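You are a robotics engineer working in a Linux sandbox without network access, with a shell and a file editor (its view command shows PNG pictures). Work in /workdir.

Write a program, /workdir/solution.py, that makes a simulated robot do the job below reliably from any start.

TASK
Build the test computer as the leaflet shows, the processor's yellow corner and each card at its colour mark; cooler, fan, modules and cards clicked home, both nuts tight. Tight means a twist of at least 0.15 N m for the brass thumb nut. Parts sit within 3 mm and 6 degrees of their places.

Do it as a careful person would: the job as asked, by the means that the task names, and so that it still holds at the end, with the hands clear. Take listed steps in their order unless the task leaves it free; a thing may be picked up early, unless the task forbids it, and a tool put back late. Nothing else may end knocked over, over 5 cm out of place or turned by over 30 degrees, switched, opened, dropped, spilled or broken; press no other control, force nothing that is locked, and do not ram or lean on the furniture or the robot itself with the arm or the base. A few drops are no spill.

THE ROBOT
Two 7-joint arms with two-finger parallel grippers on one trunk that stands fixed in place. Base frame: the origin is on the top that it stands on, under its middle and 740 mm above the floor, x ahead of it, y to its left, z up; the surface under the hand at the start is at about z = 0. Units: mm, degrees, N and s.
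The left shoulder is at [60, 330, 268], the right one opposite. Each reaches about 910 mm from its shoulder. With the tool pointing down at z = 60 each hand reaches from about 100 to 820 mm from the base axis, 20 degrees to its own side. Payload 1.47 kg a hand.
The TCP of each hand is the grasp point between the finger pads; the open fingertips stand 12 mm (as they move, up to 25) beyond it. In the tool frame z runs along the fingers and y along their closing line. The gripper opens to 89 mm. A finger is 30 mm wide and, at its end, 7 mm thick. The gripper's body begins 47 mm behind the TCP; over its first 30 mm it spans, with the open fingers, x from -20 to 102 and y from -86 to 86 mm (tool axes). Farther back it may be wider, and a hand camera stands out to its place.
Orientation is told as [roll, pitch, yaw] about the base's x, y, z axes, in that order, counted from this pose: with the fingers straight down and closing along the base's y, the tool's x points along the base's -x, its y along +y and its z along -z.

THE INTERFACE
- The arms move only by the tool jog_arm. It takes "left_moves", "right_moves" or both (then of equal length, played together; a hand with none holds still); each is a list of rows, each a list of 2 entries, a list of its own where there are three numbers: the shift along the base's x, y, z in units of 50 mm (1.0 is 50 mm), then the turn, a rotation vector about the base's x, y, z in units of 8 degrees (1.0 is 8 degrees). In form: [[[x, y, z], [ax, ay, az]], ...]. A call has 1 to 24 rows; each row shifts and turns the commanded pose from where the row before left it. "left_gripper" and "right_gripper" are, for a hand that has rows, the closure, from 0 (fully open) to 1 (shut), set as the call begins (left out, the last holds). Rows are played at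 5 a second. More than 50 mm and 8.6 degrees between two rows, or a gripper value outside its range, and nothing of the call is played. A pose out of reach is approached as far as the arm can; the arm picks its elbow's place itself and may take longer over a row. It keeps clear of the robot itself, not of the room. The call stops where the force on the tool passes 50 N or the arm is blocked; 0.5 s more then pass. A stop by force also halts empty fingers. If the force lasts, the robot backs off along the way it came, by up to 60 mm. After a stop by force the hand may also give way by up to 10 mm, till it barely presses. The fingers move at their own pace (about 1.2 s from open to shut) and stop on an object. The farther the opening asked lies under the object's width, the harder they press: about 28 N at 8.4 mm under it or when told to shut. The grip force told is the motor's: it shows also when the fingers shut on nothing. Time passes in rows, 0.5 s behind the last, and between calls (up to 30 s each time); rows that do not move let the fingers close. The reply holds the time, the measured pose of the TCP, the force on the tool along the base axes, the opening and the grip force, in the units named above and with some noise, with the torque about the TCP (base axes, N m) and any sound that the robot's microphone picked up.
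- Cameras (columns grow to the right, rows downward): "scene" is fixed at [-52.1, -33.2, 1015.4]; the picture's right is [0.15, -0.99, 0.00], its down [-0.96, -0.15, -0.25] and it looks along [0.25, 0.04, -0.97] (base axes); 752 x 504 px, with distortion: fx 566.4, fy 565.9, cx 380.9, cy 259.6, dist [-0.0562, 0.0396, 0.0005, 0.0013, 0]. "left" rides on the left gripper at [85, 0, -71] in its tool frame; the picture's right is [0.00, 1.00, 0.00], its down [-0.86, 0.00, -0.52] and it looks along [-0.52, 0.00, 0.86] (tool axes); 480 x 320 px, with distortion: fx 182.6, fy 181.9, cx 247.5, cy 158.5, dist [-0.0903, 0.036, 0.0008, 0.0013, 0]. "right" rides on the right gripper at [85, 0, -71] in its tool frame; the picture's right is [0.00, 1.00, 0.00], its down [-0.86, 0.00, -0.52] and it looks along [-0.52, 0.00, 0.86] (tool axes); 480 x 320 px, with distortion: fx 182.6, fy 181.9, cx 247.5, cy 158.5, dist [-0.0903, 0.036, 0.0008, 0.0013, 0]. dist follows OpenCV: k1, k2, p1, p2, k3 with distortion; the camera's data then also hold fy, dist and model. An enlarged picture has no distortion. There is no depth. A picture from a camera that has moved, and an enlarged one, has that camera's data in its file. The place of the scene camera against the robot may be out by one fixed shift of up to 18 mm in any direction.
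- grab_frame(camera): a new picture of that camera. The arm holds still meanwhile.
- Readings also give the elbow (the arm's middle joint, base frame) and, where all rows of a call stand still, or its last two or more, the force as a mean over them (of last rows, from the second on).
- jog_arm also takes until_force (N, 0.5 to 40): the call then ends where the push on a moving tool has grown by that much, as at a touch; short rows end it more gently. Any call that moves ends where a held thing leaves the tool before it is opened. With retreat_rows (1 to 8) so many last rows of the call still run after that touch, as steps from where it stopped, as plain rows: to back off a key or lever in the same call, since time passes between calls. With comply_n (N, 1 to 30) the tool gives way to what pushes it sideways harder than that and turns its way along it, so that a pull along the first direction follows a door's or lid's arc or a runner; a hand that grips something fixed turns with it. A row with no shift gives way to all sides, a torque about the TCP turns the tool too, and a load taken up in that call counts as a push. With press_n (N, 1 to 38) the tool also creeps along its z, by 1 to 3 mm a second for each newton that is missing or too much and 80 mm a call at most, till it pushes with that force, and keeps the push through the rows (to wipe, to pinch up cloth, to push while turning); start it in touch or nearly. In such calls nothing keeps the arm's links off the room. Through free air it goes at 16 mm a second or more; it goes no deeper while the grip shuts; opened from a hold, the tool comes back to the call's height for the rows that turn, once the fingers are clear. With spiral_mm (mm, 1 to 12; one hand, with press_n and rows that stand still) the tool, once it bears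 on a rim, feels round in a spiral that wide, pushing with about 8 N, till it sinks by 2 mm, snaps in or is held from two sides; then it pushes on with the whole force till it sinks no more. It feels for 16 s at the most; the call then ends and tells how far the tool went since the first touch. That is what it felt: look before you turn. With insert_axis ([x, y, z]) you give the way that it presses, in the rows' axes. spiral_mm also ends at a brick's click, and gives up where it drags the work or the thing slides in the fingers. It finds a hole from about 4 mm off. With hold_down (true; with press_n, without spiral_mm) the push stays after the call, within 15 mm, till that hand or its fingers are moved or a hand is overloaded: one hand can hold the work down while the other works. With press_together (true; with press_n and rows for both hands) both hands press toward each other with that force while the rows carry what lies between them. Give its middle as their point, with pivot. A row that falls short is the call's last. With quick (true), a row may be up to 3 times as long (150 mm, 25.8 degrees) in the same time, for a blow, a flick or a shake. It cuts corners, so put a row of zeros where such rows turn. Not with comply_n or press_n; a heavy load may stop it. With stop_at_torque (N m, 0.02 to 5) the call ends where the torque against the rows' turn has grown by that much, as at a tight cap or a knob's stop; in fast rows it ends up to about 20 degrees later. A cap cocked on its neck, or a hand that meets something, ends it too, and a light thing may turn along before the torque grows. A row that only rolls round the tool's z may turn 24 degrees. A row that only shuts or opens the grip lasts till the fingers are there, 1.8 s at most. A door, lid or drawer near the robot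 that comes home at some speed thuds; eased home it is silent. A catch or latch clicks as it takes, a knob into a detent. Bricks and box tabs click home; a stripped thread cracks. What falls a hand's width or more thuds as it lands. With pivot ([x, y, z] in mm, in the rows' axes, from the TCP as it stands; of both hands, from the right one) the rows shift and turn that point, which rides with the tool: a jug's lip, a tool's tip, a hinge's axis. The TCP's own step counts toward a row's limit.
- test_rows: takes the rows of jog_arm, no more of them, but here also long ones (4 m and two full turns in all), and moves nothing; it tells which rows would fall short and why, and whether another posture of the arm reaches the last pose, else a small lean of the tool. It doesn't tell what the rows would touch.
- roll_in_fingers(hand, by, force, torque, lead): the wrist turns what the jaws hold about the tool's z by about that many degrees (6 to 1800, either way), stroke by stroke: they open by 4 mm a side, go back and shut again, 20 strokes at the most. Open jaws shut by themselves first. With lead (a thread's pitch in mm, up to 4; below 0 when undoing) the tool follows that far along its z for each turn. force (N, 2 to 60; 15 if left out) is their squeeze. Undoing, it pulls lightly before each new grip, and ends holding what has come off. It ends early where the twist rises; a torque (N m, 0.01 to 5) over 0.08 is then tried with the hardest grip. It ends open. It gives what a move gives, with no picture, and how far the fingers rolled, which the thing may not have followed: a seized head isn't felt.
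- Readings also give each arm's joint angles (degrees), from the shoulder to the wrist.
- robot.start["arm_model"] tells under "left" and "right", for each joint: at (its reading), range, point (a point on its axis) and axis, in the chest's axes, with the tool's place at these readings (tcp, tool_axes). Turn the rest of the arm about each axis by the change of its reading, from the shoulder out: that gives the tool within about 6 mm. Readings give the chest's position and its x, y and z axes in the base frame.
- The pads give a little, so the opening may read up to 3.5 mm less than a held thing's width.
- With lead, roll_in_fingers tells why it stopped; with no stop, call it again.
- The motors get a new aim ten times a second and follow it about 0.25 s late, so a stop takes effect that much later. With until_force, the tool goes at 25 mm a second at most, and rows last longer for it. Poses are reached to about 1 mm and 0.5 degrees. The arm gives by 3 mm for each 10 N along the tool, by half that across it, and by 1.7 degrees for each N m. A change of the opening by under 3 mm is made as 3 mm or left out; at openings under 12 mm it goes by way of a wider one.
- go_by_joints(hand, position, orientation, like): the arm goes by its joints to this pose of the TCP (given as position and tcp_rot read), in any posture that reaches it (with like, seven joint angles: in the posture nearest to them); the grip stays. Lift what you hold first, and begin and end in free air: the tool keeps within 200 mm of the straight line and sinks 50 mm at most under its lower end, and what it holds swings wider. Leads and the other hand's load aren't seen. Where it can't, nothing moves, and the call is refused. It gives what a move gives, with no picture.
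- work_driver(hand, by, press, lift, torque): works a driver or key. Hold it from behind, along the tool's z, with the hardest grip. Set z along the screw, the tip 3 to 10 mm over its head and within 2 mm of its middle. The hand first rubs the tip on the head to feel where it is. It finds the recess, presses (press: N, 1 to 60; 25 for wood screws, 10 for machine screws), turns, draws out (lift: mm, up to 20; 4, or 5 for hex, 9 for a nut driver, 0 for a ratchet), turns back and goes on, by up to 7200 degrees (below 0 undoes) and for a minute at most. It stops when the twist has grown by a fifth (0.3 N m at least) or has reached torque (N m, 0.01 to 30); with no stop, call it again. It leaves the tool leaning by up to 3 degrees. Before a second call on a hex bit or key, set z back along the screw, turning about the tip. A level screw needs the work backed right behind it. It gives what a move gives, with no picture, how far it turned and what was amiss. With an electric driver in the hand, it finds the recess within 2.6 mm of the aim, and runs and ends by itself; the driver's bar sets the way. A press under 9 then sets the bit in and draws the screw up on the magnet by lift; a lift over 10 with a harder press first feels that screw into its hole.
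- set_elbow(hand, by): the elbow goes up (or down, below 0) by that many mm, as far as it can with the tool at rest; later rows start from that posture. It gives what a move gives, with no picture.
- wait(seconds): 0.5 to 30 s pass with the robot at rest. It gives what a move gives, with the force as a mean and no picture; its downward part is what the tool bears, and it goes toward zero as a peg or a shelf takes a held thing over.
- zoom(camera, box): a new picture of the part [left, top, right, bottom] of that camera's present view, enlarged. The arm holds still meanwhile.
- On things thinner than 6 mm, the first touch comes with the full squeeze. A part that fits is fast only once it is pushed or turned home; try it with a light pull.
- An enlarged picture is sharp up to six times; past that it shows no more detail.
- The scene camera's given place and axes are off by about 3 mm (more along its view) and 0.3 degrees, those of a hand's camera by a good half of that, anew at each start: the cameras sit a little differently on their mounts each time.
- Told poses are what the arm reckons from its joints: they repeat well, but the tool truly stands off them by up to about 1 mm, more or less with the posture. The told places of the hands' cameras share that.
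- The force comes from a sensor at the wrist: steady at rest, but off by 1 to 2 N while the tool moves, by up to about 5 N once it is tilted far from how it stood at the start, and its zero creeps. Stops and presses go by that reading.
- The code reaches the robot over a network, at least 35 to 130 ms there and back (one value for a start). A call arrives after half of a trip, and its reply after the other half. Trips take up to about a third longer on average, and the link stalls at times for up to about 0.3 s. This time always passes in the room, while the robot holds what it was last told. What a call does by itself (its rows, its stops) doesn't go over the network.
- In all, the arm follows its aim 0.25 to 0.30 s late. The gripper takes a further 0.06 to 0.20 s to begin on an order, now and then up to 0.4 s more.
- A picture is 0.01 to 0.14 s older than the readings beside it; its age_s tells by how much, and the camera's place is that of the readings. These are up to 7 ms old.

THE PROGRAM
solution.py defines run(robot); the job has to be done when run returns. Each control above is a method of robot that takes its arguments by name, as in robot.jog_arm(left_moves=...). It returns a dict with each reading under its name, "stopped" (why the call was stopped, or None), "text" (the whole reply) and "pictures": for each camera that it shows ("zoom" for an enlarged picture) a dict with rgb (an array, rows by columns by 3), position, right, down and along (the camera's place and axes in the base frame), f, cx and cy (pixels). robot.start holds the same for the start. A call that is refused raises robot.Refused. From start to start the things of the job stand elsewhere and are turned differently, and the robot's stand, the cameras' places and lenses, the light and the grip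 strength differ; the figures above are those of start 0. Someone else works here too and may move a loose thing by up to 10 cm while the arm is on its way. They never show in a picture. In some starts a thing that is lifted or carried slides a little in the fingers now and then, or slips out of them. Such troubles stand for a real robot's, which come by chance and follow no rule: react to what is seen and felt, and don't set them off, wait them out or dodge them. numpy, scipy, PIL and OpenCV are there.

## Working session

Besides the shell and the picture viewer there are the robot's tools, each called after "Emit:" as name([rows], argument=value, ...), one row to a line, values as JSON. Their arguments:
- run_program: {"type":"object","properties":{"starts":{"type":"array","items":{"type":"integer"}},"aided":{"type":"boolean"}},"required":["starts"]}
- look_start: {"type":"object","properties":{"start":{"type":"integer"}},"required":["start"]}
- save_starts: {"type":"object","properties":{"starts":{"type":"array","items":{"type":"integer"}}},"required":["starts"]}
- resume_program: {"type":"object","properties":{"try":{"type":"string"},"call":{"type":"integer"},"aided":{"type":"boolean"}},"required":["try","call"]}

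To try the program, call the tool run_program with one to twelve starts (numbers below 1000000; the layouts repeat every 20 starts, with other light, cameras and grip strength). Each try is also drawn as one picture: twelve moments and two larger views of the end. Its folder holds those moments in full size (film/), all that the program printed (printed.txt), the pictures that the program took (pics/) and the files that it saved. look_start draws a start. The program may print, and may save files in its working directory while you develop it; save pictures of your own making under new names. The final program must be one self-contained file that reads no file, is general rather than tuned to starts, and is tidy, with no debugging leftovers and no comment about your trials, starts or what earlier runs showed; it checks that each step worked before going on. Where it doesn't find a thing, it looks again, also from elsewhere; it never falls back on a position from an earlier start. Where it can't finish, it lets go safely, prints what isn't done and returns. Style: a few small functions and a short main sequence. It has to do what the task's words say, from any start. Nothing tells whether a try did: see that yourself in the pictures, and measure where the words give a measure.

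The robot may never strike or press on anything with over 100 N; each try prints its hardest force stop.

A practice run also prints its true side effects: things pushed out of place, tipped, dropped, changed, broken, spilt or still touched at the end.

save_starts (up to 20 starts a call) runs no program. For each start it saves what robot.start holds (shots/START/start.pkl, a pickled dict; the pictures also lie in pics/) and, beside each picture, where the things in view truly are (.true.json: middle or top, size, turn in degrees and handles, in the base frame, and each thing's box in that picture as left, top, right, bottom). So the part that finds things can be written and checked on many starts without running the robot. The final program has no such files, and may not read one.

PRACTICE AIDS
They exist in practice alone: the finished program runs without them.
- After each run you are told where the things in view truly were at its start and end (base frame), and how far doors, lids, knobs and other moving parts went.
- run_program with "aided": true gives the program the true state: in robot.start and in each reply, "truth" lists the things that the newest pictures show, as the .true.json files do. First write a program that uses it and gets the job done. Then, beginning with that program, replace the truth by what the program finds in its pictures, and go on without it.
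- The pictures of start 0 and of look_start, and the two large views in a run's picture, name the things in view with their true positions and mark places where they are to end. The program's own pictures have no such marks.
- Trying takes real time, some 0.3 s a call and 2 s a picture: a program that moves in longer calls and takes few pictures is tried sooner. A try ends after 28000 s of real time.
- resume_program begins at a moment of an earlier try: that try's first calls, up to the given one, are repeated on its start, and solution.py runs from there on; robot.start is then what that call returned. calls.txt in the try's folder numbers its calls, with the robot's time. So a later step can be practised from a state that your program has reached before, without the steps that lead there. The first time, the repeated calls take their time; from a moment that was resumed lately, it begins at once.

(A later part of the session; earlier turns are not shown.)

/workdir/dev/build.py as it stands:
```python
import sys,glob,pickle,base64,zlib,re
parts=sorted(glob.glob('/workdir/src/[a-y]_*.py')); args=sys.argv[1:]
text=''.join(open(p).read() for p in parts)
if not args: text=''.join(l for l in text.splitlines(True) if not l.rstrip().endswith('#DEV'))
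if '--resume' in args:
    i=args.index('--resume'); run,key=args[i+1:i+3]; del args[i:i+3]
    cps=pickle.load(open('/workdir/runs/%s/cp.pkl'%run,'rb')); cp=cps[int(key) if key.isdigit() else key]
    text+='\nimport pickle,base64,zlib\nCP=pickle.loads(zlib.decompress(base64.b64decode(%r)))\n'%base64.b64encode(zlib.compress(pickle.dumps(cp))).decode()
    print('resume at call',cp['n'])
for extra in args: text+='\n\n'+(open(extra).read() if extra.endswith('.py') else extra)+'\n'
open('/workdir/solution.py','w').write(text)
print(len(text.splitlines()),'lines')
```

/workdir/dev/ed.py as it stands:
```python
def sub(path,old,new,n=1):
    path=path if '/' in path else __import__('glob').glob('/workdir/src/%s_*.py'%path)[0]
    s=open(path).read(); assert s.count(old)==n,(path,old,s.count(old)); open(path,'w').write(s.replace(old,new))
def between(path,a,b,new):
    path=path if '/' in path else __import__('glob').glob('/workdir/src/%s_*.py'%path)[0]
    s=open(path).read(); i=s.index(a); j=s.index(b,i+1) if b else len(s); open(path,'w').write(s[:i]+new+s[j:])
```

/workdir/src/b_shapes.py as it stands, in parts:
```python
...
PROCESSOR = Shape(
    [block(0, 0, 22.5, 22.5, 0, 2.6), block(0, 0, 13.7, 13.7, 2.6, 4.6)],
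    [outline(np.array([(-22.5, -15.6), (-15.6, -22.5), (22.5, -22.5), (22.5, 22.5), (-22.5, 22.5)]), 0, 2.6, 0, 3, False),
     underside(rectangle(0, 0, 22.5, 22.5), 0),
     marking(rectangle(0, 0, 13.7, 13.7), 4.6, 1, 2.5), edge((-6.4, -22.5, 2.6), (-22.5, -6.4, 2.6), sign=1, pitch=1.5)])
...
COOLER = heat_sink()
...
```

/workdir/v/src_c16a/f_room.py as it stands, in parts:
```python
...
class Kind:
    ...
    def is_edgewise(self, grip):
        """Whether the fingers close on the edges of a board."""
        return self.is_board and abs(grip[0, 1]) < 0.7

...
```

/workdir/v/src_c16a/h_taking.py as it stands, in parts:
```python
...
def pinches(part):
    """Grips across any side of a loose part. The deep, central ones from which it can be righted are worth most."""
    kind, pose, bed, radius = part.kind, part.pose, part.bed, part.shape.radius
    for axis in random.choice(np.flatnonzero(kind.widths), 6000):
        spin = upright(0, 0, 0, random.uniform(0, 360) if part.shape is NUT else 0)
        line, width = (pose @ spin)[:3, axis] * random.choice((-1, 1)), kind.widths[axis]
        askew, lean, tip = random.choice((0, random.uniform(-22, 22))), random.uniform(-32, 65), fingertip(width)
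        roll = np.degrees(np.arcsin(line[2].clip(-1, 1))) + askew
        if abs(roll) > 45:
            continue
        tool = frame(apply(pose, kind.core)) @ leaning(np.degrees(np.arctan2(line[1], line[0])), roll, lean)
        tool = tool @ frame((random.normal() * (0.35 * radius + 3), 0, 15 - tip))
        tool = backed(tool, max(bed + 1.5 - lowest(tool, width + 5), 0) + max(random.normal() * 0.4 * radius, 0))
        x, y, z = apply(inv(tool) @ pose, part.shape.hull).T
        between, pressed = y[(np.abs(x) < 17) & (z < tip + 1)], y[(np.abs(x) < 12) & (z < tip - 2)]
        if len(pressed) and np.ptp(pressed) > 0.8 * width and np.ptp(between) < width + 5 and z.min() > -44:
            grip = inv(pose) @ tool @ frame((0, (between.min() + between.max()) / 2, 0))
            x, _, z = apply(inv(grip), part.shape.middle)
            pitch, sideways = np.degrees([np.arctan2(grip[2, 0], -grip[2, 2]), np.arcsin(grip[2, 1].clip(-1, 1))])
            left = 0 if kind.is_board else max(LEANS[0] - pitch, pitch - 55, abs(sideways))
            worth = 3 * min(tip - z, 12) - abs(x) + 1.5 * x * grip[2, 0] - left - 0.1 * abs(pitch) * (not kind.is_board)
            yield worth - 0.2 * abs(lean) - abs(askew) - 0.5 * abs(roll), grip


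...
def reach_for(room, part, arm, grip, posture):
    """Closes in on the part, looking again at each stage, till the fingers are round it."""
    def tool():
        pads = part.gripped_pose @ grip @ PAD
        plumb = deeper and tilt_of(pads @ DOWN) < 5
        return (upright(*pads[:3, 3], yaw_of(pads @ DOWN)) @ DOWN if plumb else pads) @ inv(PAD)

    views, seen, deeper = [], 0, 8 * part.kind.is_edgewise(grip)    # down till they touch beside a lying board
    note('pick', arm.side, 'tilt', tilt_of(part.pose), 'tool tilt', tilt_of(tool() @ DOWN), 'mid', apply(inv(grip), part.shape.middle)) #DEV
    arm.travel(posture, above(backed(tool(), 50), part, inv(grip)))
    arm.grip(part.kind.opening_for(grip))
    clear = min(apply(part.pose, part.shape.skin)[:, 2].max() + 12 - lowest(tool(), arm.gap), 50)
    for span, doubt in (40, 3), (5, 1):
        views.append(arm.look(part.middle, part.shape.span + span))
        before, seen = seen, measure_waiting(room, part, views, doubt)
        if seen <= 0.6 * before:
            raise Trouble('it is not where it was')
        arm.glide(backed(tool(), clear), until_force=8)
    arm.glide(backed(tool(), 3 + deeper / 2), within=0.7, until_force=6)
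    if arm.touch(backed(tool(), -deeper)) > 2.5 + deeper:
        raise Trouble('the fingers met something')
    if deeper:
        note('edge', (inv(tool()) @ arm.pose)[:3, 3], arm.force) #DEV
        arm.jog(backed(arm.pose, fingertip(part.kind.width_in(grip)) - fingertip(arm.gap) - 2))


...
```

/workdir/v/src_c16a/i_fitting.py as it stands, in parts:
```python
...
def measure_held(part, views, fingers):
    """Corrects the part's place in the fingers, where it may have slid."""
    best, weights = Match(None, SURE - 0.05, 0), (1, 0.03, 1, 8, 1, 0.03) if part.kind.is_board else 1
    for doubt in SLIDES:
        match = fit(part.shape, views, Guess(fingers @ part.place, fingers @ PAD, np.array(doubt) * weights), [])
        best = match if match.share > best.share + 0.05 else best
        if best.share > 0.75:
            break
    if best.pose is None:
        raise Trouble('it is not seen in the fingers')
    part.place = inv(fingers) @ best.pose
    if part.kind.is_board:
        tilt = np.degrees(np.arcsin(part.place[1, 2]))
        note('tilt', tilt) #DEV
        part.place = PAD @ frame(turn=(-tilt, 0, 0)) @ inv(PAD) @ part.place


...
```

```bash
cd /workdir; export PYTHONPATH=$PYTHONPATH:dev; cat > /tmp/e.py <<'E'
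from ed import *
sub('i',"if best.share > 0.75:","if best.share > 0.85:",1)
sub('h',"""    views, seen, deeper = [], 0, 8 * part.kind.is_edgewise(grip)    # down till they touch beside a lying board
""","""    views, seen, lies_flat = [], 0, part.shape is PROCESSOR and part.bed < 17
    deeper = 8 if part.kind.is_edgewise(grip) else 3 * lies_flat    # down till they touch beside a thin part
""",1)
sub('h',"""            worth = 3 * min(tip - z, 12)""","""            left += 40 * (part.shape is COOLER and axis == 1 and left > 60)    # it would roll back over its tab
            worth = 3 * min(tip - z, 12)""",1)
E
python3 /tmp/e.py; grep -n "PLANS\|^==\|DROP\|RESULT" runs/051_start16*/printed.txt | cut -c1-120 | head -80; cat dev/mock.py | head -60
```

```text
runs/051_start160/printed.txt:1:== - start call 0
runs/051_start160/printed.txt:53:== 0 processor call 34
runs/051_start160/printed.txt:65:  * DROP l20
runs/051_start160/printed.txt:149:== 1 cooler call 131
runs/051_start160/printed.txt:169:  * DROP l20
runs/051_start160/printed.txt:677:RESULT [1, 2] real 4659 cpu 1448 zoo 271/184 go_ 148/289 jog 241/197 wai 20/9         
runs/051_start161/printed.txt:1:== - start call 0
runs/051_start161/printed.txt:50:== 0 processor call 31
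runs/051_start161/printed.txt:62:  * DROP l110
runs/051_start161/printed.txt:140:== 1 cooler call 120
runs/051_start161/printed.txt:154:  * DROP l110
runs/051_start161/printed.txt:235:== 2 fan call 212
runs/051_start161/printed.txt:257:  * DROP t0.5
runs/051_start161/printed.txt:341:RESULT built real 1635 cpu 255 zoo 129/83 go_ 53/64 jog 121/120 wai 11/5              
runs/051_start162/printed.txt:1:== - start call 0
runs/051_start162/printed.txt:49:== 3 regulator call 30
runs/051_start162/printed.txt:61:  * DROP l20
runs/051_start162/printed.txt:415:== 4 memory module call 418
runs/051_start162/printed.txt:427:  * DROP l20
runs/051_start162/printed.txt:479:== 5 memory module call 479
runs/051_start162/printed.txt:615:  * DROP l70
runs/051_start162/printed.txt:665:RESULT [3, 5] real 3599 cpu 716 zoo 321/168 go_ 127/205 jog 203/170 wai 33/14         
runs/051_start163/printed.txt:1:== - start call 0
runs/051_start163/printed.txt:46:== 6 card call 27
runs/051_start163/printed.txt:58:  * DROP l20
runs/051_start163/printed.txt:111:== 7 card call 89
runs/051_start163/printed.txt:127:  * DROP l70
runs/051_start163/printed.txt:154:== 8 card call 134
runs/051_start163/printed.txt:166:  * DROP l20
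runs/051_start163/printed.txt:381:== 7 card call 374
runs/051_start163/printed.txt:463:== 8 card call 462
runs/051_start163/printed.txt:497:RESULT [7, 8] real 3166 cpu 567 zoo 189/99 go_ 106/202 jog 185/180 wai 19/9           
runs/051_start164/printed.txt:1:== - start call 0
runs/051_start164/printed.txt:51:== 3 regulator call 32
runs/051_start164/printed.txt:63:  * DROP l70
runs/051_start164/printed.txt:414:== 4 memory module call 419
runs/051_start164/printed.txt:426:  * DROP l110
runs/051_start164/printed.txt:495:== 5 memory module call 506
runs/051_start164/printed.txt:575:== 4 memory module call 592
runs/051_start164/printed.txt:667:== 5 memory module call 691
runs/051_start164/printed.txt:727:  * DROP l20
runs/051_start164/printed.txt:742:RESULT [3, 4, 5] real 4032 cpu 951 zoo 336/158 go_ 154/252 jog 248/207 wai 33/18      
runs/051_start165/printed.txt:1:== - start call 0
runs/051_start165/printed.txt:47:== 6 card call 28
runs/051_start165/printed.txt:59:  * DROP l110
runs/051_start165/printed.txt:188:== 7 card call 177
runs/051_start165/printed.txt:200:  * DROP l20
runs/051_start165/printed.txt:275:== 8 card call 262
runs/051_start165/printed.txt:318:== 6 card call 299
runs/051_start165/printed.txt:496:== 9 clamp bar call 468
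runs/051_start165/printed.txt:508:  * DROP l110
runs/051_start165/printed.txt:667:RESULT [6, 7] real 2932 cpu 476 zoo 259/149 go_ 128/186 jog 223/217 wai 25/14         
runs/051_start166/printed.txt:1:== - start call 0
runs/051_start166/printed.txt:47:== 0 processor call 28
runs/051_start166/printed.txt:62:  * DROP t0.7
runs/051_start166/printed.txt:497:== 1 cooler call 504
runs/051_start166/printed.txt:509:  * DROP l60
runs/051_start166/printed.txt:583:== 2 fan call 591
runs/051_start166/printed.txt:598:  * DROP l110
runs/051_start166/printed.txt:677:RESULT [0] real 2899 cpu 472 zoo 261/131 go_ 145/187 jog 258/241 wai 23/10            
runs/051_start167/printed.txt:1:== - start call 0
runs/051_start167/printed.txt:47:== 6 card call 28
runs/051_start167/printed.txt:60:  * DROP l40
runs/051_start167/printed.txt:142:== 7 card call 121
runs/051_start167/printed.txt:156:  * DROP l40
runs/051_start167/printed.txt:183:== 8 card call 164
runs/051_start167/printed.txt:232:  * DROP l100
runs/051_start167/printed.txt:259:== 7 card call 245
runs/051_start167/printed.txt:349:== 8 card call 341
runs/051_start167/printed.txt:381:RESULT [7, 8] real 2220 cpu 362 zoo 169/101 go_ 70/100 jog 118/111 wai 19/11          
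runs/051_start168/printed.txt:1:== - start call 0
runs/051_start168/printed.txt:45:== 3 regulator call 26
runs/051_start168/printed.txt:67:  * DROP t0.5
runs/051_start168/printed.txt:606:== 4 memory module call 605
runs/051_start168/printed.txt:663:  * DROP t0.6
runs/051_start168/printed.txt:690:== 5 memory module call 689
runs/051_start168/printed.txt:704:  * DROP l40
runs/051_start168/printed.txt:826:== 4 memory module call 833
runs/051_start168/printed.txt:936:== 5 memory module call 951
runs/051_start168/printed.txt:1046:== 4 memory module call 1058
"""Own MuJoCo stand-in: one loose part, fixed surroundings, floating hands, truth+noise for vision."""
import os
os.environ['OMP_NUM_THREADS']=os.environ['OPENBLAS_NUM_THREADS']='1'
exec(open('dev/dv.py').read())
import mujoco,io,contextlib,traceback
exec(open('dev/truthroom.py').read())
cv2.setNumThreads(1)
def note(*a): print('  *',*[np.round(x,1) if isinstance(x,(float,np.ndarray)) else x for x in a])
MASS={'processor':.03,'cooler':.1,'fan':.025,'regulator':.025,'memory module':.015,'card':.06,'clamp bar':.04,'nut':.045}
def quat(P): return Rotation.from_matrix(P[:3,:3]).as_quat(scalar_first=True)
def S(a): return ' '.join('%.6g'%x for x in a)
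def geoms(boxes,extra=''): return ''.join('<geom type="box" pos="%s" size="%s" %s/>'%(S(b[:3]/1e3),S(b[3:]/1e3),extra) for b in boxes)
def slotted(boxes,test,mouth,floor):
    out=[]
    for b in boxes:
        if not test(b): out.append(b); continue
        k=int(b[4]<b[3])
        for s in(-1,1):
            c=b.copy(); c[3+k]=(b[3+k]-mouth)/2; c[k]+=s*(mouth+c[3+k]); out.append(c)
        c=b.copy(); lo=b[2]-b[5]; c[2]=(lo+floor)/2; c[5]=(floor-lo)/2; out.append(c)
    return out
def real_boxes(t):
    if t.shape is CHIP_HOLDER: return slotted(t.shape.boxes,lambda b:abs(min(b[3:5])-3.9)<.01,1.2,12.2)
    if t.shape is CARD_HOLDER: return slotted(t.shape.boxes,lambda b:abs(b[3]-4.8)<.01,1.3,14.2)
    return t.shape.boxes
def part_geoms(p,extra=''):
    if p.shape is NUT: return '<geom type="cylinder" pos="0 0 .01" size=".012 .005" %s/><geom type="cylinder" pos="0 0 .0025" size=".007 .0025" %s/>'%(extra,extra)
    return geoms(p.shape.boxes,extra)
_y=np.linspace(0,44.5,30); POLY=np.polyfit(_y/1e3,(fingertip(2*_y)-fingertip(0))/1e3,4)[::-1]
def xml(room,part):
    w='<geom name="table" type="plane" size="2 2 .1" contype="1" conaffinity="6"/>'
    fixed=[(t.name,t.pose,part_geoms(t,'contype="1" conaffinity="6"') if isinstance(t,Part) else geoms(real_boxes(t),'contype="1" conaffinity="6"')) for t in room.things if t is not part and t.found]
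    fixed+=[('column',P,geoms(B,'contype="1" conaffinity="6"')) for P,B in COLUMNS]+[('stand',STAND[0],geoms(STAND[1],'contype="1" conaffinity="6"')),('leaflet',room.leaflet[0],geoms(room.leaflet[1],'contype="1" conaffinity="6"'))]
    for k,(n,P,g) in enumerate(fixed): w+='<body name="%s#%d" pos="%s" quat="%s">%s</body>'%(n,k,S(P[:3,3]/1e3),S(quat(P)),g)
    vol=7e-6*1e0 if False else (np.prod(2*part.shape.boxes[:,3:]/1e3,1).sum() if part.shape is not NUT else 5.3e-6)
    w+='<body name="part"><freejoint/>%s</body>'%part_geoms(part,'contype="2" conaffinity="5" density="%g" %s'%(MASS[part.name]/vol,'condim="6" friction=".6 .002 .0003"' if part.shape is NUT else ''))
    eq=act=''; B=hand_boxes(0); H='contype="4" conaffinity="3" density="0"'
    for s in 'right','left':
        w+='<body name="%s" gravcomp="1"><inertial pos="0 0 0" mass="1" diaginertia=".005 .005 .005"/>'%s
        for a,k in zip(('1 0 0','0 1 0','0 0 1'),(6000,6000,3500)): w+='<joint type="slide" axis="%s" stiffness="%d" damping="150"/>'%(a,k)
        w+='<joint type="ball" stiffness="34" damping="1"/>'+geoms(B[10:],H)
        for f,sg in enumerate((-1,1)):
            w+='<body name="%s%d" gravcomp="1"><inertial pos="0 0 0" mass=".1" diaginertia="1e-4 1e-4 1e-4"/><joint name="%sy%d" type="slide" axis="0 %d 0" damping="60" range="0 .0445" limited="true" solreflimit=".002 1"/><joint name="%sz%d" type="slide" axis="0 0 1" damping="5"/>'%(s,f,s,f,sg,s,f)
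            FB=B[5*f:5*f+5].copy(); FB[0,3]=15
            w+=geoms(FB[:1],H+' condim="4" friction=".9 .005 .0001"')+geoms(FB[1:],H)+'</body>'
            eq+='<joint joint1="%sz%d" joint2="%sy%d" polycoef="%s" solref=".002 1" solimp=".99 .999 .001"/>'%(s,f,s,f,S(POLY))
            act+='<position joint="%sy%d" kp="6700" forcerange="-28 28"/>'%(s,f)
        eq+='<joint joint1="%sy0" joint2="%sy1" solref=".002 1" solimp=".99 .999 .001"/>'%(s,s); w+='</body>'
    return '<mujoco><option timestep=".0005" integrator="implicitfast" cone="elliptic" impratio="10"/><default><geom friction=".6 .002 .0001" solref=".002 1" solimp=".98 .995 .001"/></default><worldbody>%s</worldbody><equality>%s</equality><actuator>%s</actuator></mujoco>'%(w,eq,act)
class Fake:
    class Refused(Exception): pass
    def __init__(s,lay): s.start=pickle.load(open('shots/%d/start.pkl'%lay,'rb')); s.calls=s.pics=0; s.hits={}
    def build(s,room,part):
        s.room,s.part=room,part; s.m=mujoco.MjModel.from_xml_string(xml(room,part)); s.d=mujoco.MjData(s.m)
        s.q={'right':7,'left':18}; s.v={'right':6,'left':16}; s.aim={}; s.want={}; s.cmd={}; s.J={}
        for a in room.arms:
            s.J[a.side]=a.joints.copy(); s.put(a.side,a.pose); s.want[a.side]=s.cmd[a.side]=89.; s.d.qpos[s.q[a.side]+7:][:4]=[.0445,(fingertip(89)-fingertip(0))/1e3]*2
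    def spring(s,side,P): s.aim[side]=P; s.m.qpos_spring[s.q[side]:][:7]=np.r_[P[:3,3]/1e3,quat(P)]
    def put(s,side,P): s.spring(side,P); s.d.qpos[s.q[side]:][:7]=s.m.qpos_spring[s.q[side]:][:7]
    def at(s,k):
```

```bash
cd /workdir; export PYTHONPATH=$PYTHONPATH:dev; grep -n "DROP" runs/051_start169/printed.txt; python3 dev/build.py dev/log.py dev/x7.py PATIENCE=5 "PLANS={6:{0:'t0.7'},9:{0:'x',1:'t0.5'},0:{0:'l70',1:'l60'},3:{0:'t0.3'},5:{0:'t0.95'},7:{0:'x',1:'t0.9',2:'t0.9'},11:{0:'x',1:'l120',2:'l100'},13:{0:'t0.5'}}"; python3 -c "import solution"
```

```text
59:  * DROP l70
150:  * DROP t0.5
2115 lines
```

Emit:
run_program(starts=[226,229,240,243,245,247,251,253], aided=true)

```text
start 226: the program ran to its end; ended at 290 s after 184 calls; force stops 0; side effects: none; picture: runs/059_start226/film.png
truly, at the start (base frame, mm): test computer chassis middle [206.0, 74.0, 59.0], turned -89.0 degrees; processor middle [279.0, -158.0, 22.0], turned -92.0 degrees; clamp bar middle [313.0, 276.0, 23.0], turned -3.0 degrees; processor cooler middle [350.0, -176.0, 35.0], turned -92.0 degrees; cooler fan middle [276.0, -230.0, 20.0], turned -92.0 degrees; regulator module middle [342.0, -286.0, 33.0], turned -92.0 degrees; memory module middle [222.0, -181.0, 28.0], turned -92.0 degrees; memory module middle [190.0, -180.0, 28.0], turned -92.0 degrees; video card middle [322.0, 413.0, 52.0], turned -93.0 degrees; sound card middle [319.0, 368.0, 52.0], turned -93.0 degrees; modem card middle [317.0, 323.0, 52.0], turned -93.0 degrees; brass thumb nut middle [196.0, -287.0, 18.0], turned 88.0 degrees; brass thumb nut middle [252.0, -289.0, 18.0], turned 88.0 degrees; computer leaflet middle [572.0, 55.0, 133.0], turned -93.0 degrees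; chip holder middle [286.0, -218.0, 14.0], turned -92.0 degrees; card holder middle [321.0, 346.0, 14.0], turned -93.0 degrees
truly, at the end (base frame, mm): test computer chassis middle [206.0, 74.0, 59.0], turned -89.0 degrees; processor middle [232.0, 19.0, 26.0], turned -89.0 degrees; clamp bar middle [313.0, 276.0, 23.0], turned -3.0 degrees; processor cooler middle [350.0, -176.0, 35.0], turned -92.0 degrees; cooler fan middle [276.0, -230.0, 20.0], turned -92.0 degrees; regulator module middle [342.0, -285.0, 33.0], turned -92.0 degrees; memory module middle [222.0, -181.0, 28.0], turned -92.0 degrees; memory module middle [190.0, -180.0, 28.0], turned -92.0 degrees; video card middle [322.0, 413.0, 52.0], turned -93.0 degrees; sound card middle [319.0, 368.0, 52.0], turned -93.0 degrees; modem card middle [317.0, 323.0, 52.0], turned -93.0 degrees; brass thumb nut middle [196.0, -287.0, 18.0], turned 88.0 degrees; brass thumb nut middle [252.0, -289.0, 18.0], turned 88.0 degrees
-0.5, 0.6, 0.0] g88.7/0  
  #174 281s jog r  p[206.6, 19.1, 168.6] r[0.3, 0.9, -88.6] F[-0.2, 0.5, 0.2] g88.7/0  
  #177 282s jog r  p[256.3, 20.6, 168.4] r[0.2, 0.9, -88.6] F[-0.6, 0.4, 0.2] g88.7/0  
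  fit#93 CHASSIS 0.79 [-0.07  0.19 -0.02  0.01  0.    0.01]
  fit#94 PROCESSOR 0.90 [-0.17  0.14  0.21 -0.24  0.07  0.01]
  * check [-0.14 -0.17  0.21] 0.25 0.01
  #182 287s go_ r  p[392.9, -130.4, 343.8] r[1.1, 0.5, -133.1] F[-0.3, 0.5, 0.2] g88.7/0 [36, -18, -4, 117, -2, 81, -14] 
  #183 290s go_ r  p[344.9, -349.9, 500.0] r[-0.1, -0.2, 180.0] F[-0.5, 0.7, 0.3] g88.7/0 [15, -27, -11, 96, -5, 111, 3] 
  #184 290s go_ l  p[344.5, 350.2, 500.3] r[-0.1, 0.1, 180.0] F[-0.1, -0.4, 0.4] g88.7/0 [55, -35, -30, 95, -19, 116, 21] 
RESULT built real 414 cpu 98 zoo 83/45 go_ 28/30 jog 66/53 wai 7/3                                                                                                                                                                                                                                                                                                                                                                                                                                                                                                                                                                                                                                                                                                                                                                                                                                                                                                                                                                                                                                                                                                                                                                                                                                                                                                                                                                                                                                                                                                                                                                                                                                                                                                                                                                     .

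start 229: the program ran to its end; ended at 554 s after 336 calls; force stops 0; side effects: none; picture: runs/059_start229/film.png
truly, at the start (base frame, mm): test computer chassis middle [241.0, -71.0, 59.0], turned 91.0 degrees; processor middle [332.0, -297.0, 22.0], turned -98.0 degrees; clamp bar middle [374.0, 134.0, 23.0], turned 7.0 degrees; processor cooler middle [401.0, -322.0, 35.0], turned -98.0 degrees; cooler fan middle [322.0, -369.0, 20.0], turned -98.0 degrees; regulator module middle [382.0, -431.0, 33.0], turned -98.0 degrees; memory module middle [274.0, -314.0, 28.0], turned -98.0 degrees; memory module middle [242.0, -310.0, 28.0], turned -98.0 degrees; video card middle [359.0, 270.0, 52.0], turned -83.0 degrees; sound card middle [364.0, 225.0, 52.0], turned -83.0 degrees; modem card middle [369.0, 180.0, 52.0], turned -83.0 degrees; brass thumb nut middle [421.0, -395.0, 18.0], turned 3.0 degrees; brass thumb nut middle [292.0, -425.0, 18.0], turned 82.0 degrees; chip holder middle [334.0, -358.0, 14.0], turned -98.0 degrees; computer leaflet middle [613.0, -119.0, 133.0], turned -85.0 degrees; card holder middle [369.0, 204.0, 14.0], turned -83.0 degrees
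truly, at the end (base frame, mm): test computer chassis middle [241.0, -71.0, 59.0], turned 91.0 degrees; processor middle [215.0, -16.0, 26.0], turned 91.0 degrees; clamp bar middle [374.0, 134.0, 23.0], turned 7.0 degrees; processor cooler middle [215.0, -16.0, 42.0], turned -89.0 degrees; cooler fan middle [322.0, -369.0, 20.0], turned -98.0 degrees; regulator module middle [382.0, -430.0, 33.0], turned -98.0 degrees; memory module middle [274.0, -314.0, 28.0], turned -98.0 degrees; memory module middle [242.0, -310.0, 28.0], turned -98.0 degrees; video card middle [359.0, 270.0, 52.0], turned -83.0 degrees; sound card middle [364.0, 225.0, 52.0], turned -83.0 degrees; modem card middle [369.0, 180.0, 52.0], turned -83.0 degrees; brass thumb nut middle [421.0, -395.0, 18.0], turned 3.0 degrees; brass thumb nut middle [292.0, -425.0, 18.0], turned 82.0 degrees
.33} p[215.3, -15.8, 56.4] r[0.2, -0.2, -89.1] F[0.1, -0.2, -0.1] g60.5/0  
  #329 544s jog r  p[214.1, -15.6, 75.1] r[0.2, -0.2, -89.1] F[0.0, -0.1, 0.1] g60.5/0  
  #330 546s jog r  p[214.2, -16.0, 168.0] r[0.2, -0.2, -89.1] F[0.2, 0.0, 0.0] g60.5/0  
  #332 549s jog r {'gripper': 0.21} p[214.2, -16.1, 167.8] r[0.2, -0.2, -89.1] F[-0.1, 0.1, 0.1] g70.3/0  
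  #334 551s go_ r  p[364.3, -136.1, 340.6] r[0.5, 0.3, -133.0] F[0.2, -0.5, 0.0] g70.0/0 [37, -23, -3, 121, -2, 82, -13] 
  #335 553s go_ r  p[344.9, -350.1, 500.6] r[0.1, 0.2, -179.9] F[0.1, -0.2, -0.1] g70.3/0 [15, -28, -11, 96, -6, 111, 3] 
  #336 554s go_ l  p[345.0, 349.8, 499.6] r[0.0, -0.1, 179.9] F[-0.3, 0.1, -0.5] g88.9/0 [55, -35, -30, 95, -19, 115, 21] 
RESULT built real 603 cpu 104 zoo 91/53 go_ 34/35 jog 204/210 wai 7/4                                                                                                                                                                                                                                                                                                                                                                                                                                                                                                                                                                                                                                                                                                                                                                                                                                                                                                                                                                                                                                                                                                                                                                                                                                                                                                                                                                                                                                                                                                                                                                                                                                                                                                                                                                     .

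start 240: the program ran to its end; ended at 1574 s after 820 calls; force stops 0; side effects: none; picture: runs/059_start240/film.png
truly, at the start (base frame, mm): test computer chassis middle [233.0, 53.0, 59.0], turned 180.0 degrees; processor middle [225.0, -195.0, 22.0], turned -90.0 degrees; clamp bar middle [264.0, 233.0, 23.0], turned -8.0 degrees; processor cooler middle [152.0, -102.0, 23.0], turned 177.0 degrees; cooler fan middle [266.0, -109.0, 6.0], turned 81.0 degrees; regulator module middle [293.0, -320.0, 33.0], turned -90.0 degrees; memory module middle [170.0, -220.0, 28.0], turned -90.0 degrees; memory module middle [138.0, -220.0, 28.0], turned -90.0 degrees; video card middle [283.0, 368.0, 52.0], turned -98.0 degrees; sound card middle [277.0, 324.0, 52.0], turned -98.0 degrees; modem card middle [271.0, 279.0, 52.0], turned -98.0 degrees; brass thumb nut middle [262.0, -365.0, 10.0], turned 131.0 degrees; brass thumb nut middle [203.0, -327.0, 18.0], turned 90.0 degrees; computer leaflet middle [520.0, 29.0, 133.0], turned -90.0 degrees; chip holder middle [235.0, -255.0, 14.0], turned -90.0 degrees; card holder middle [276.0, 302.0, 14.0], turned -98.0 degrees
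truly, at the end (base frame, mm): test computer chassis middle [233.0, 52.0, 59.0], turned 180.0 degrees; processor middle [174.0, 32.0, 28.0], turned 165.0 degrees; clamp bar middle [264.0, 233.0, 23.0], turned -8.0 degrees; processor cooler middle [401.0, -399.0, 23.0], turned -150.0 degrees; cooler fan middle [266.0, -109.0, 6.0], turned 81.0 degrees; regulator module middle [293.0, -318.0, 33.0], turned -90.0 degrees; memory module middle [170.0, -219.0, 27.0], turned -90.0 degrees; memory module middle [138.0, -220.0, 27.0], turned -90.0 degrees; video card middle [283.0, 368.0, 52.0], turned -98.0 degrees; sound card middle [277.0, 324.0, 52.0], turned -98.0 degrees; modem card middle [271.0, 279.0, 52.0], turned -98.0 degrees; brass thumb nut middle [262.0, -365.0, 10.0], turned 131.0 degrees; brass thumb nut middle [203.0, -326.0, 18.0], turned 90.0 degrees
 r  p[417.3, -370.1, 341.9] r[4.6, 2.8, 104.6] F[-0.1, -0.6, -0.4] g74.3/0 [9, -20, -10, 118, -8, 86, 76] 
  #814 1567s go_ r  p[345.7, -350.0, 500.5] r[-0.1, -0.1, -180.0] F[-0.2, -1.0, -0.3] g74.3/0 [15, -27, -11, 96, -5, 111, 3] 
  #815 1568s go_ l  p[345.3, 349.9, 500.4] r[0.2, -0.1, 180.0] F[0.8, -0.3, -0.6] g84.8/0 [55, -35, -30, 94, -19, 115, 21] 
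  #817 1571s jog r {'gripper': 0.05} p[346.0, -350.1, 500.0] r[-0.1, -0.1, -180.0] F[-0.5, -1.0, -0.6] g84.4/0  
  #819 1573s go_ r  p[345.7, -350.4, 500.0] r[-0.1, -0.1, -180.0] F[-0.6, -1.0, -0.6] g84.4/0 [15, -27, -11, 96, -5, 111, 3] 
  #820 1574s go_ l  p[345.4, 349.9, 500.4] r[0.2, -0.1, 180.0] F[0.7, -0.1, -0.6] g84.8/0 [55, -35, -30, 94, -19, 115, 21] 
RESULT [0, 1] real 1451 cpu 424 zoo 278/143 go_ 131/173 jog 387/446 wai 24/11                                                                                                                                                                                                                                                                                                                                                                                                                                                                                                                                                                                                                                                                                                                                                                                                                                                                                                                                                                                                                                                                                                                                                                                                                                                                                                                                                                                                                                                                                                                                                                                                                                                                                                                                                                     .

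start 243: the program ran to its end; ended at 512 s after 258 calls; force stops 0; side effects: none; picture: runs/059_start243/film.png
truly, at the start (base frame, mm): test computer chassis middle [267.0, 17.0, 59.0], turned 156.0 degrees; processor middle [333.0, -198.0, 22.0], turned -87.0 degrees; clamp bar middle [325.0, 250.0, 23.0], turned -22.0 degrees; processor cooler middle [406.0, -210.0, 35.0], turned -87.0 degrees; cooler fan middle [336.0, -270.0, 20.0], turned -87.0 degrees; regulator module middle [407.0, -320.0, 33.0], turned -87.0 degrees; memory module middle [279.0, -226.0, 28.0], turned -87.0 degrees; memory module middle [247.0, -227.0, 28.0], turned -87.0 degrees; video card middle [375.0, 377.0, 52.0], turned -112.0 degrees; sound card middle [359.0, 335.0, 52.0], turned -112.0 degrees; modem card middle [342.0, 293.0, 52.0], turned -112.0 degrees; brass thumb nut middle [363.0, -362.0, 10.0], turned -175.0 degrees; brass thumb nut middle [296.0, -333.0, 18.0], turned -97.0 degrees; chip holder middle [346.0, -258.0, 14.0], turned -87.0 degrees; computer leaflet middle [610.0, 14.0, 133.0], turned -88.0 degrees; card holder middle [353.0, 314.0, 14.0], turned -112.0 degrees
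truly, at the end (base frame, mm): test computer chassis middle [267.0, 17.0, 59.0], turned 156.0 degrees; processor middle [205.0, 17.0, 26.0], turned 156.0 degrees; clamp bar middle [325.0, 250.0, 23.0], turned -22.0 degrees; processor cooler middle [406.0, -210.0, 35.0], turned -87.0 degrees; cooler fan middle [336.0, -270.0, 20.0], turned -87.0 degrees; regulator module middle [407.0, -320.0, 33.0], turned -87.0 degrees; memory module middle [279.0, -226.0, 28.0], turned -87.0 degrees; memory module middle [247.0, -227.0, 28.0], turned -87.0 degrees; video card middle [375.0, 377.0, 52.0], turned -112.0 degrees; sound card middle [359.0, 335.0, 52.0], turned -112.0 degrees; modem card middle [342.0, 293.0, 52.0], turned -112.0 degrees; brass thumb nut middle [363.0, -362.0, 10.0], turned -175.0 degrees; brass thumb nut middle [296.0, -333.0, 18.0], turned -97.0 degrees
/0  
  #250 502s jog r  p[208.1, 22.5, 167.7] r[0.0, 0.0, -23.7] F[-0.5, -0.4, 0.1] g88.8/0  
  fit#103 CHASSIS 0.94 [-1.75 -0.52 -0.16 -0.    0.01  0.03]
  fit#104 PROCESSOR 0.96 [-1.11 -3.67 -0.23  1.73 -0.97 -0.58]
  * check [-0.34 -0.1  -0.73] 0.59 -0.06
  #255 507s jog l {'gripper': 0.78} p[345.5, 349.9, 500.0] r[0.1, 0.0, 179.8] F[0.4, 0.7, 0.1] g20.1/0  
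  #256 509s go_ r  p[372.5, -118.2, 342.1] r[0.7, -0.3, -100.7] F[-0.2, -0.4, 0.1] g88.8/0 [42, -20, -6, 118, -3, 82, -43] 
  #257 511s go_ r  p[344.5, -350.1, 500.1] r[-0.1, 0.2, 179.7] F[0.0, -0.5, 0.4] g88.5/0 [15, -28, -11, 96, -5, 111, 3] 
  #258 512s go_ l  p[345.5, 349.8, 500.0] r[0.1, 0.0, 179.8] F[0.5, 0.6, 0.1] g20.1/0 [54, -35, -30, 95, -19, 115, 20] 
RESULT built real 613 cpu 163 zoo 104/62 go_ 49/55 jog 98/96 wai 7/3                                                                                                                                                                                                                                                                                                                                                                                                                                                                                                                                                                                                                                                                                                                                                                                                                                                                                                                                                                                                                                                                                                                                                                                                                                                                                                                                                                                                                                                                                                                                                                                                                                                                                                                                                                     .

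start 245: the program ran to its end; ended at 1155 s after 598 calls; force stops 0; side effects: none; picture: runs/059_start245/film.png
truly, at the start (base frame, mm): test computer chassis middle [292.0, 73.0, 59.0], turned -88.0 degrees; processor middle [275.0, -145.0, 22.0], turned -90.0 degrees; clamp bar middle [313.0, 280.0, 23.0], turned -1.0 degrees; processor cooler middle [347.0, -160.0, 35.0], turned -90.0 degrees; cooler fan middle [275.0, -217.0, 20.0], turned -90.0 degrees; regulator module middle [343.0, -270.0, 33.0], turned -90.0 degrees; memory module middle [220.0, -170.0, 28.0], turned -90.0 degrees; memory module middle [188.0, -170.0, 28.0], turned -90.0 degrees; video card middle [315.0, 416.0, 52.0], turned -91.0 degrees; sound card middle [314.0, 371.0, 52.0], turned -91.0 degrees; modem card middle [314.0, 326.0, 52.0], turned -91.0 degrees; brass thumb nut middle [166.0, -312.0, 11.0], turned 140.0 degrees; brass thumb nut middle [253.0, -277.0, 18.0], turned 90.0 degrees; computer leaflet middle [572.0, 146.0, 133.0], turned -90.0 degrees; chip holder middle [285.0, -205.0, 14.0], turned -90.0 degrees; card holder middle [317.0, 350.0, 14.0], turned -91.0 degrees
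truly, at the end (base frame, mm): test computer chassis middle [291.0, 71.0, 59.0], turned -88.0 degrees; processor middle [328.0, -387.0, 2.0], turned 61.0 degrees; clamp bar middle [313.0, 280.0, 23.0], turned -1.0 degrees; processor cooler middle [347.0, -160.0, 35.0], turned -90.0 degrees; cooler fan middle [275.0, -217.0, 20.0], turned -90.0 degrees; regulator module middle [343.0, -270.0, 33.0], turned -90.0 degrees; memory module middle [220.0, -170.0, 28.0], turned -90.0 degrees; memory module middle [188.0, -170.0, 28.0], turned -90.0 degrees; video card middle [315.0, 416.0, 52.0], turned -91.0 degrees; sound card middle [314.0, 371.0, 52.0], turned -91.0 degrees; modem card middle [314.0, 326.0, 52.0], turned -91.0 degrees; brass thumb nut middle [166.0, -312.0, 11.0], turned 140.0 degrees; brass thumb nut middle [253.0, -277.0, 18.0], turned 90.0 degrees
0, 85, -33] 
  #591 1147s go_ r  p[345.2, -349.6, 500.5] r[0.2, 0.3, 179.9] F[-0.5, 1.2, -0.6] g9.9/0 [15, -28, -11, 96, -6, 111, 3] 
  #592 1148s go_ l  p[345.1, 349.7, 500.0] r[0.0, 0.0, -179.9] F[-0.9, -0.5, -0.4] g76.9/0 [55, -35, -30, 95, -19, 115, 21] 
  #594 1151s jog r {'gripper': 0.78} p[345.2, -349.6, 500.2] r[0.2, 0.2, 179.9] F[-0.5, 1.1, -0.5] g20.1/0  
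  #596 1154s jog l {'gripper': 0.02} p[345.2, 349.7, 499.9] r[0.0, 0.0, -179.9] F[-0.8, -0.7, -0.4] g86.8/0  
  #597 1154s go_ r  p[345.2, -349.5, 500.2] r[0.2, 0.2, 179.9] F[-0.5, 1.0, -0.5] g20.1/0 [15, -27, -11, 96, -6, 111, 3] 
  #598 1155s go_ l  p[345.2, 349.7, 499.9] r[0.0, 0.0, -179.9] F[-0.9, -0.5, -0.6] g86.8/0 [55, -35, -30, 95, -19, 115, 21] 
RESULT [0] real 1015 cpu 273 zoo 180/85 go_ 152/177 jog 253/250 wai 13/6                                                                                                                                                                                                                                                                                                                                                                                                                                                                                                                                                                                                                                                                                                                                                                                                                                                                                                                                                                                                                                                                                                                                                                                                                                                                                                                                                                                                                                                                                                                                                                                                                                                                                                                                                                     .

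start 247: the program ran to its end; ended at 856 s after 381 calls; force stops 0; side effects: none; picture: runs/059_start247/film.png
truly, at the start (base frame, mm): test computer chassis middle [199.0, 128.0, 59.0], turned -179.0 degrees; processor middle [282.0, -102.0, 22.0], turned -87.0 degrees; clamp bar middle [244.0, 320.0, 23.0], turned -4.0 degrees; processor cooler middle [354.0, -113.0, 35.0], turned -87.0 degrees; cooler fan middle [285.0, -174.0, 20.0], turned -87.0 degrees; regulator module middle [356.0, -223.0, 33.0], turned -87.0 degrees; memory module middle [227.0, -129.0, 28.0], turned -87.0 degrees; memory module middle [196.0, -131.0, 28.0], turned -87.0 degrees; video card middle [254.0, 457.0, 52.0], turned -94.0 degrees; sound card middle [251.0, 412.0, 52.0], turned -94.0 degrees; modem card middle [248.0, 367.0, 52.0], turned -94.0 degrees; brass thumb nut middle [210.0, -237.0, 18.0], turned 93.0 degrees; brass thumb nut middle [274.0, -247.0, 18.0], turned 36.0 degrees; computer leaflet middle [566.0, 136.0, 133.0], turned -87.0 degrees; chip holder middle [295.0, -161.0, 14.0], turned -87.0 degrees; card holder middle [252.0, 390.0, 14.0], turned -94.0 degrees
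truly, at the end (base frame, mm): test computer chassis middle [199.0, 128.0, 59.0], turned -179.0 degrees; processor middle [143.0, 102.0, 26.0], turned -179.0 degrees; clamp bar middle [244.0, 320.0, 23.0], turned -4.0 degrees; processor cooler middle [143.0, 102.0, 42.0], turned -179.0 degrees; cooler fan middle [192.0, 70.0, 47.0], turned 169.0 degrees; regulator module middle [356.0, -223.0, 33.0], turned -87.0 degrees; memory module middle [228.0, -129.0, 28.0], turned -87.0 degrees; memory module middle [196.0, -131.0, 28.0], turned -87.0 degrees; video card middle [254.0, 457.0, 52.0], turned -94.0 degrees; sound card middle [251.0, 412.0, 52.0], turned -94.0 degrees; modem card middle [248.0, 367.0, 52.0], turned -94.0 degrees; brass thumb nut middle [210.0, -237.0, 18.0], turned 93.0 degrees; brass thumb nut middle [274.0, -247.0, 18.0], turned 36.0 degrees
e it was
  #373 847s jog r {'gripper': 0.11} p[344.9, -349.2, 499.9] r[0.1, 0.0, -180.0] F[-1.4, 0.5, 0.1] g79.7/0  
  #375 849s go_ r  p[344.9, -349.2, 499.9] r[0.1, 0.0, -180.0] F[-1.5, 0.4, 0.0] g79.7/0 [15, -27, -11, 96, -6, 111, 3] 
  #376 850s go_ l  p[254.3, 203.1, 377.8] r[2.2, 0.1, 152.6] F[1.5, 0.3, 0.3] g88.3/0 [62, -50, -16, 130, -10, 98, 22] 
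  #377 852s go_ l  p[344.9, 350.1, 499.8] r[0.2, -0.1, -179.8] F[1.2, -0.2, 0.4] g88.3/0 [55, -35, -30, 95, -19, 116, 21] 
  #380 855s go_ r  p[345.0, -350.6, 500.0] r[0.1, 0.0, -180.0] F[-1.5, 0.5, 0.2] g79.7/0 [15, -27, -11, 96, -6, 111, 3] 
  #381 856s go_ l  p[344.9, 349.8, 499.7] r[0.0, -0.1, -179.9] F[1.3, -0.2, 0.5] g88.3/0 [55, -35, -30, 95, -19, 116, 21] 
RESULT [2] real 1029 cpu 451 zoo 181/140 go_ 72/84 jog 112/102 wai 16/24                                                                                                                                                                                                                                                                                                                                                                                                                                                                                                                                                                                                                                                                                                                                                                                                                                                                                                                                                                                                                                                                                                                                                                                                                                                                                                                                                                                                                                                                                                                                                                                                                                                                                                                                                                     .

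start 251: the program ran to its end; ended at 434 s after 252 calls; force stops 0; side effects: none; picture: runs/059_start251/film.png
truly, at the start (base frame, mm): test computer chassis middle [343.0, 6.0, 59.0], turned -95.0 degrees; processor middle [325.0, -195.0, 22.0], turned -90.0 degrees; clamp bar middle [330.0, 242.0, 23.0], turned 13.0 degrees; processor cooler middle [397.0, -210.0, 35.0], turned -90.0 degrees; cooler fan middle [325.0, -267.0, 20.0], turned -90.0 degrees; regulator module middle [393.0, -320.0, 33.0], turned -90.0 degrees; memory module middle [270.0, -220.0, 28.0], turned -90.0 degrees; memory module middle [238.0, -220.0, 28.0], turned -90.0 degrees; video card middle [300.0, 376.0, 52.0], turned -77.0 degrees; sound card middle [310.0, 332.0, 52.0], turned -77.0 degrees; modem card middle [320.0, 288.0, 52.0], turned -77.0 degrees; brass thumb nut middle [254.0, -364.0, 11.0], turned 179.0 degrees; brass thumb nut middle [303.0, -327.0, 18.0], turned 90.0 degrees; chip holder middle [335.0, -255.0, 14.0], turned -90.0 degrees; computer leaflet middle [618.0, 2.0, 133.0], turned -85.0 degrees; card holder middle [317.0, 311.0, 14.0], turned -77.0 degrees
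truly, at the end (base frame, mm): test computer chassis middle [343.0, 6.0, 59.0], turned -95.0 degrees; processor middle [363.0, -51.0, 26.0], turned -95.0 degrees; clamp bar middle [330.0, 242.0, 23.0], turned 13.0 degrees; processor cooler middle [363.0, -52.0, 42.0], turned 85.0 degrees; cooler fan middle [363.0, -52.0, 65.0], turned -95.0 degrees; regulator module middle [393.0, -319.0, 33.0], turned -90.0 degrees; memory module middle [270.0, -220.0, 28.0], turned -90.0 degrees; memory module middle [238.0, -220.0, 28.0], turned -90.0 degrees; video card middle [300.0, 376.0, 52.0], turned -77.0 degrees; sound card middle [310.0, 332.0, 52.0], turned -77.0 degrees; modem card middle [320.0, 288.0, 52.0], turned -77.0 degrees; brass thumb nut middle [254.0, -364.0, 11.0], turned 179.0 degrees; brass thumb nut middle [303.0, -327.0, 18.0], turned 90.0 degrees
': 0.35} p[363.5, -52.1, 81.4] r[0.4, 0.6, -94.8] F[-0.4, 0.1, 0.1] g58.0/0  
  #245 425s jog r  p[362.9, -52.6, 101.2] r[0.4, 0.6, -94.8] F[-0.1, 0.2, 0.1] g58.0/0  
  #246 427s jog r  p[363.1, -52.4, 167.8] r[0.4, 0.6, -94.8] F[-0.3, 0.1, 0.0] g58.0/0  
  #248 430s jog r {'gripper': 0.24} p[363.0, -52.4, 167.6] r[0.4, 0.6, -94.8] F[-0.2, 0.1, 0.1] g68.0/0  
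  #250 432s go_ r  p[424.5, -184.9, 344.5] r[1.2, 0.3, -136.4] F[-0.2, 0.3, -0.1] g68.0/0 [28, -17, -5, 116, -2, 81, -20] 
  #251 434s go_ r  p[344.9, -350.9, 499.9] r[0.0, 0.1, -179.9] F[-0.2, 0.3, -0.2] g68.0/0 [14, -27, -11, 96, -5, 111, 2] 
  #252 434s go_ l  p[344.8, 350.1, 499.5] r[0.1, 0.0, 179.9] F[-0.2, 0.1, 0.0] g88.8/0 [55, -35, -30, 95, -19, 115, 21] 
RESULT built real 526 cpu 120 zoo 98/55 go_ 40/40 jog 106/101 wai 8/4                                                                                                                                                                                                                                                                                                                                                                                                                                                                                                                                                                                                                                                                                                                                                                                                                                                                                                                                                                                                                                                                                                                                                                                                                                                                                                                                                                                                                                                                                                                                                                                                                                                                                                                                                                     .

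start 253: the program ran to its end; ended at 213 s after 131 calls; force stops 0; side effects: none; picture: runs/059_start253/film.png
truly, at the start (base frame, mm): test computer chassis middle [245.0, 77.0, 59.0], turned -26.0 degrees; processor middle [268.0, -151.0, 22.0], turned -100.0 degrees; clamp bar middle [303.0, 290.0, 23.0], turned -9.0 degrees; processor cooler middle [336.0, -178.0, 35.0], turned -100.0 degrees; cooler fan middle [256.0, -222.0, 20.0], turned -100.0 degrees; regulator module middle [314.0, -286.0, 33.0], turned -100.0 degrees; memory module middle [209.0, -166.0, 28.0], turned -100.0 degrees; memory module middle [178.0, -161.0, 28.0], turned -100.0 degrees; video card middle [324.0, 426.0, 52.0], turned -99.0 degrees; sound card middle [317.0, 381.0, 52.0], turned -99.0 degrees; modem card middle [310.0, 337.0, 52.0], turned -99.0 degrees; brass thumb nut middle [169.0, -268.0, 18.0], turned 80.0 degrees; brass thumb nut middle [224.0, -277.0, 18.0], turned 80.0 degrees; computer leaflet middle [564.0, 64.0, 133.0], turned -93.0 degrees; chip holder middle [268.0, -212.0, 14.0], turned -100.0 degrees; card holder middle [316.0, 359.0, 14.0], turned -99.0 degrees
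truly, at the end (base frame, mm): test computer chassis middle [245.0, 77.0, 59.0], turned -26.0 degrees; processor middle [306.0, 75.0, 26.0], turned -26.0 degrees; clamp bar middle [303.0, 290.0, 23.0], turned -9.0 degrees; processor cooler middle [336.0, -178.0, 35.0], turned -100.0 degrees; cooler fan middle [256.0, -222.0, 20.0], turned -100.0 degrees; regulator module middle [314.0, -286.0, 33.0], turned -100.0 degrees; memory module middle [209.0, -166.0, 28.0], turned -100.0 degrees; memory module middle [178.0, -161.0, 28.0], turned -100.0 degrees; video card middle [324.0, 426.0, 52.0], turned -99.0 degrees; sound card middle [317.0, 381.0, 52.0], turned -99.0 degrees; modem card middle [310.0, 337.0, 52.0], turned -99.0 degrees; brass thumb nut middle [169.0, -268.0, 18.0], turned 80.0 degrees; brass thumb nut middle [224.0, -277.0, 18.0], turned 80.0 degrees
.4/0  
  #123 202s jog l  p[315.8, 97.8, 167.7] r[0.0, 0.7, -25.6] F[0.0, -0.3, 0.3] g88.4/0  
  fit#75 CHASSIS 0.90 [-0.4   0.08 -0.09  0.01  0.    0.03]
  fit#76 PROCESSOR 0.89 [ 0.08  0.23 -0.29 -0.09 -0.43 -0.1 ]
  * check [-0.01  0.24 -0.29] 0.44 -0.1
  #127 206s jog r {'gripper': 0.77} p[344.9, -349.7, 500.3] r[0.1, 0.1, -180.0] F[0.2, 0.0, 0.1] g20.0/0  
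  #129 207s go_ r  p[344.8, -349.7, 500.3] r[0.1, 0.1, -180.0] F[0.1, 0.0, 0.1] g20.0/0 [15, -27, -11, 96, -5, 111, 3] 
  #130 210s go_ l  p[370.7, 170.9, 361.4] r[-2.6, -1.7, 72.9] F[-0.1, -0.1, 0.1] g88.4/0 [50, -28, -16, 121, -10, 84, -70] 
  #131 213s go_ l  p[345.1, 350.2, 500.4] r[0.3, 0.0, 179.9] F[-0.1, -0.3, -0.2] g88.4/0 [55, -35, -31, 94, -19, 116, 21] 
RESULT built real 352 cpu 79 zoo 60/36 go_ 20/24 jog 46/44 wai 5/2                                                                                                                                                                                                                                                                                                                                                                                                                                                                                                                                                                                                                                                                                                                                                                                                                                                                                                                                                                                                                                                                                                                                                                                                                                                                                                                                                                                                                                                                                                                                                                                                                                                                                                                                                                     .
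```

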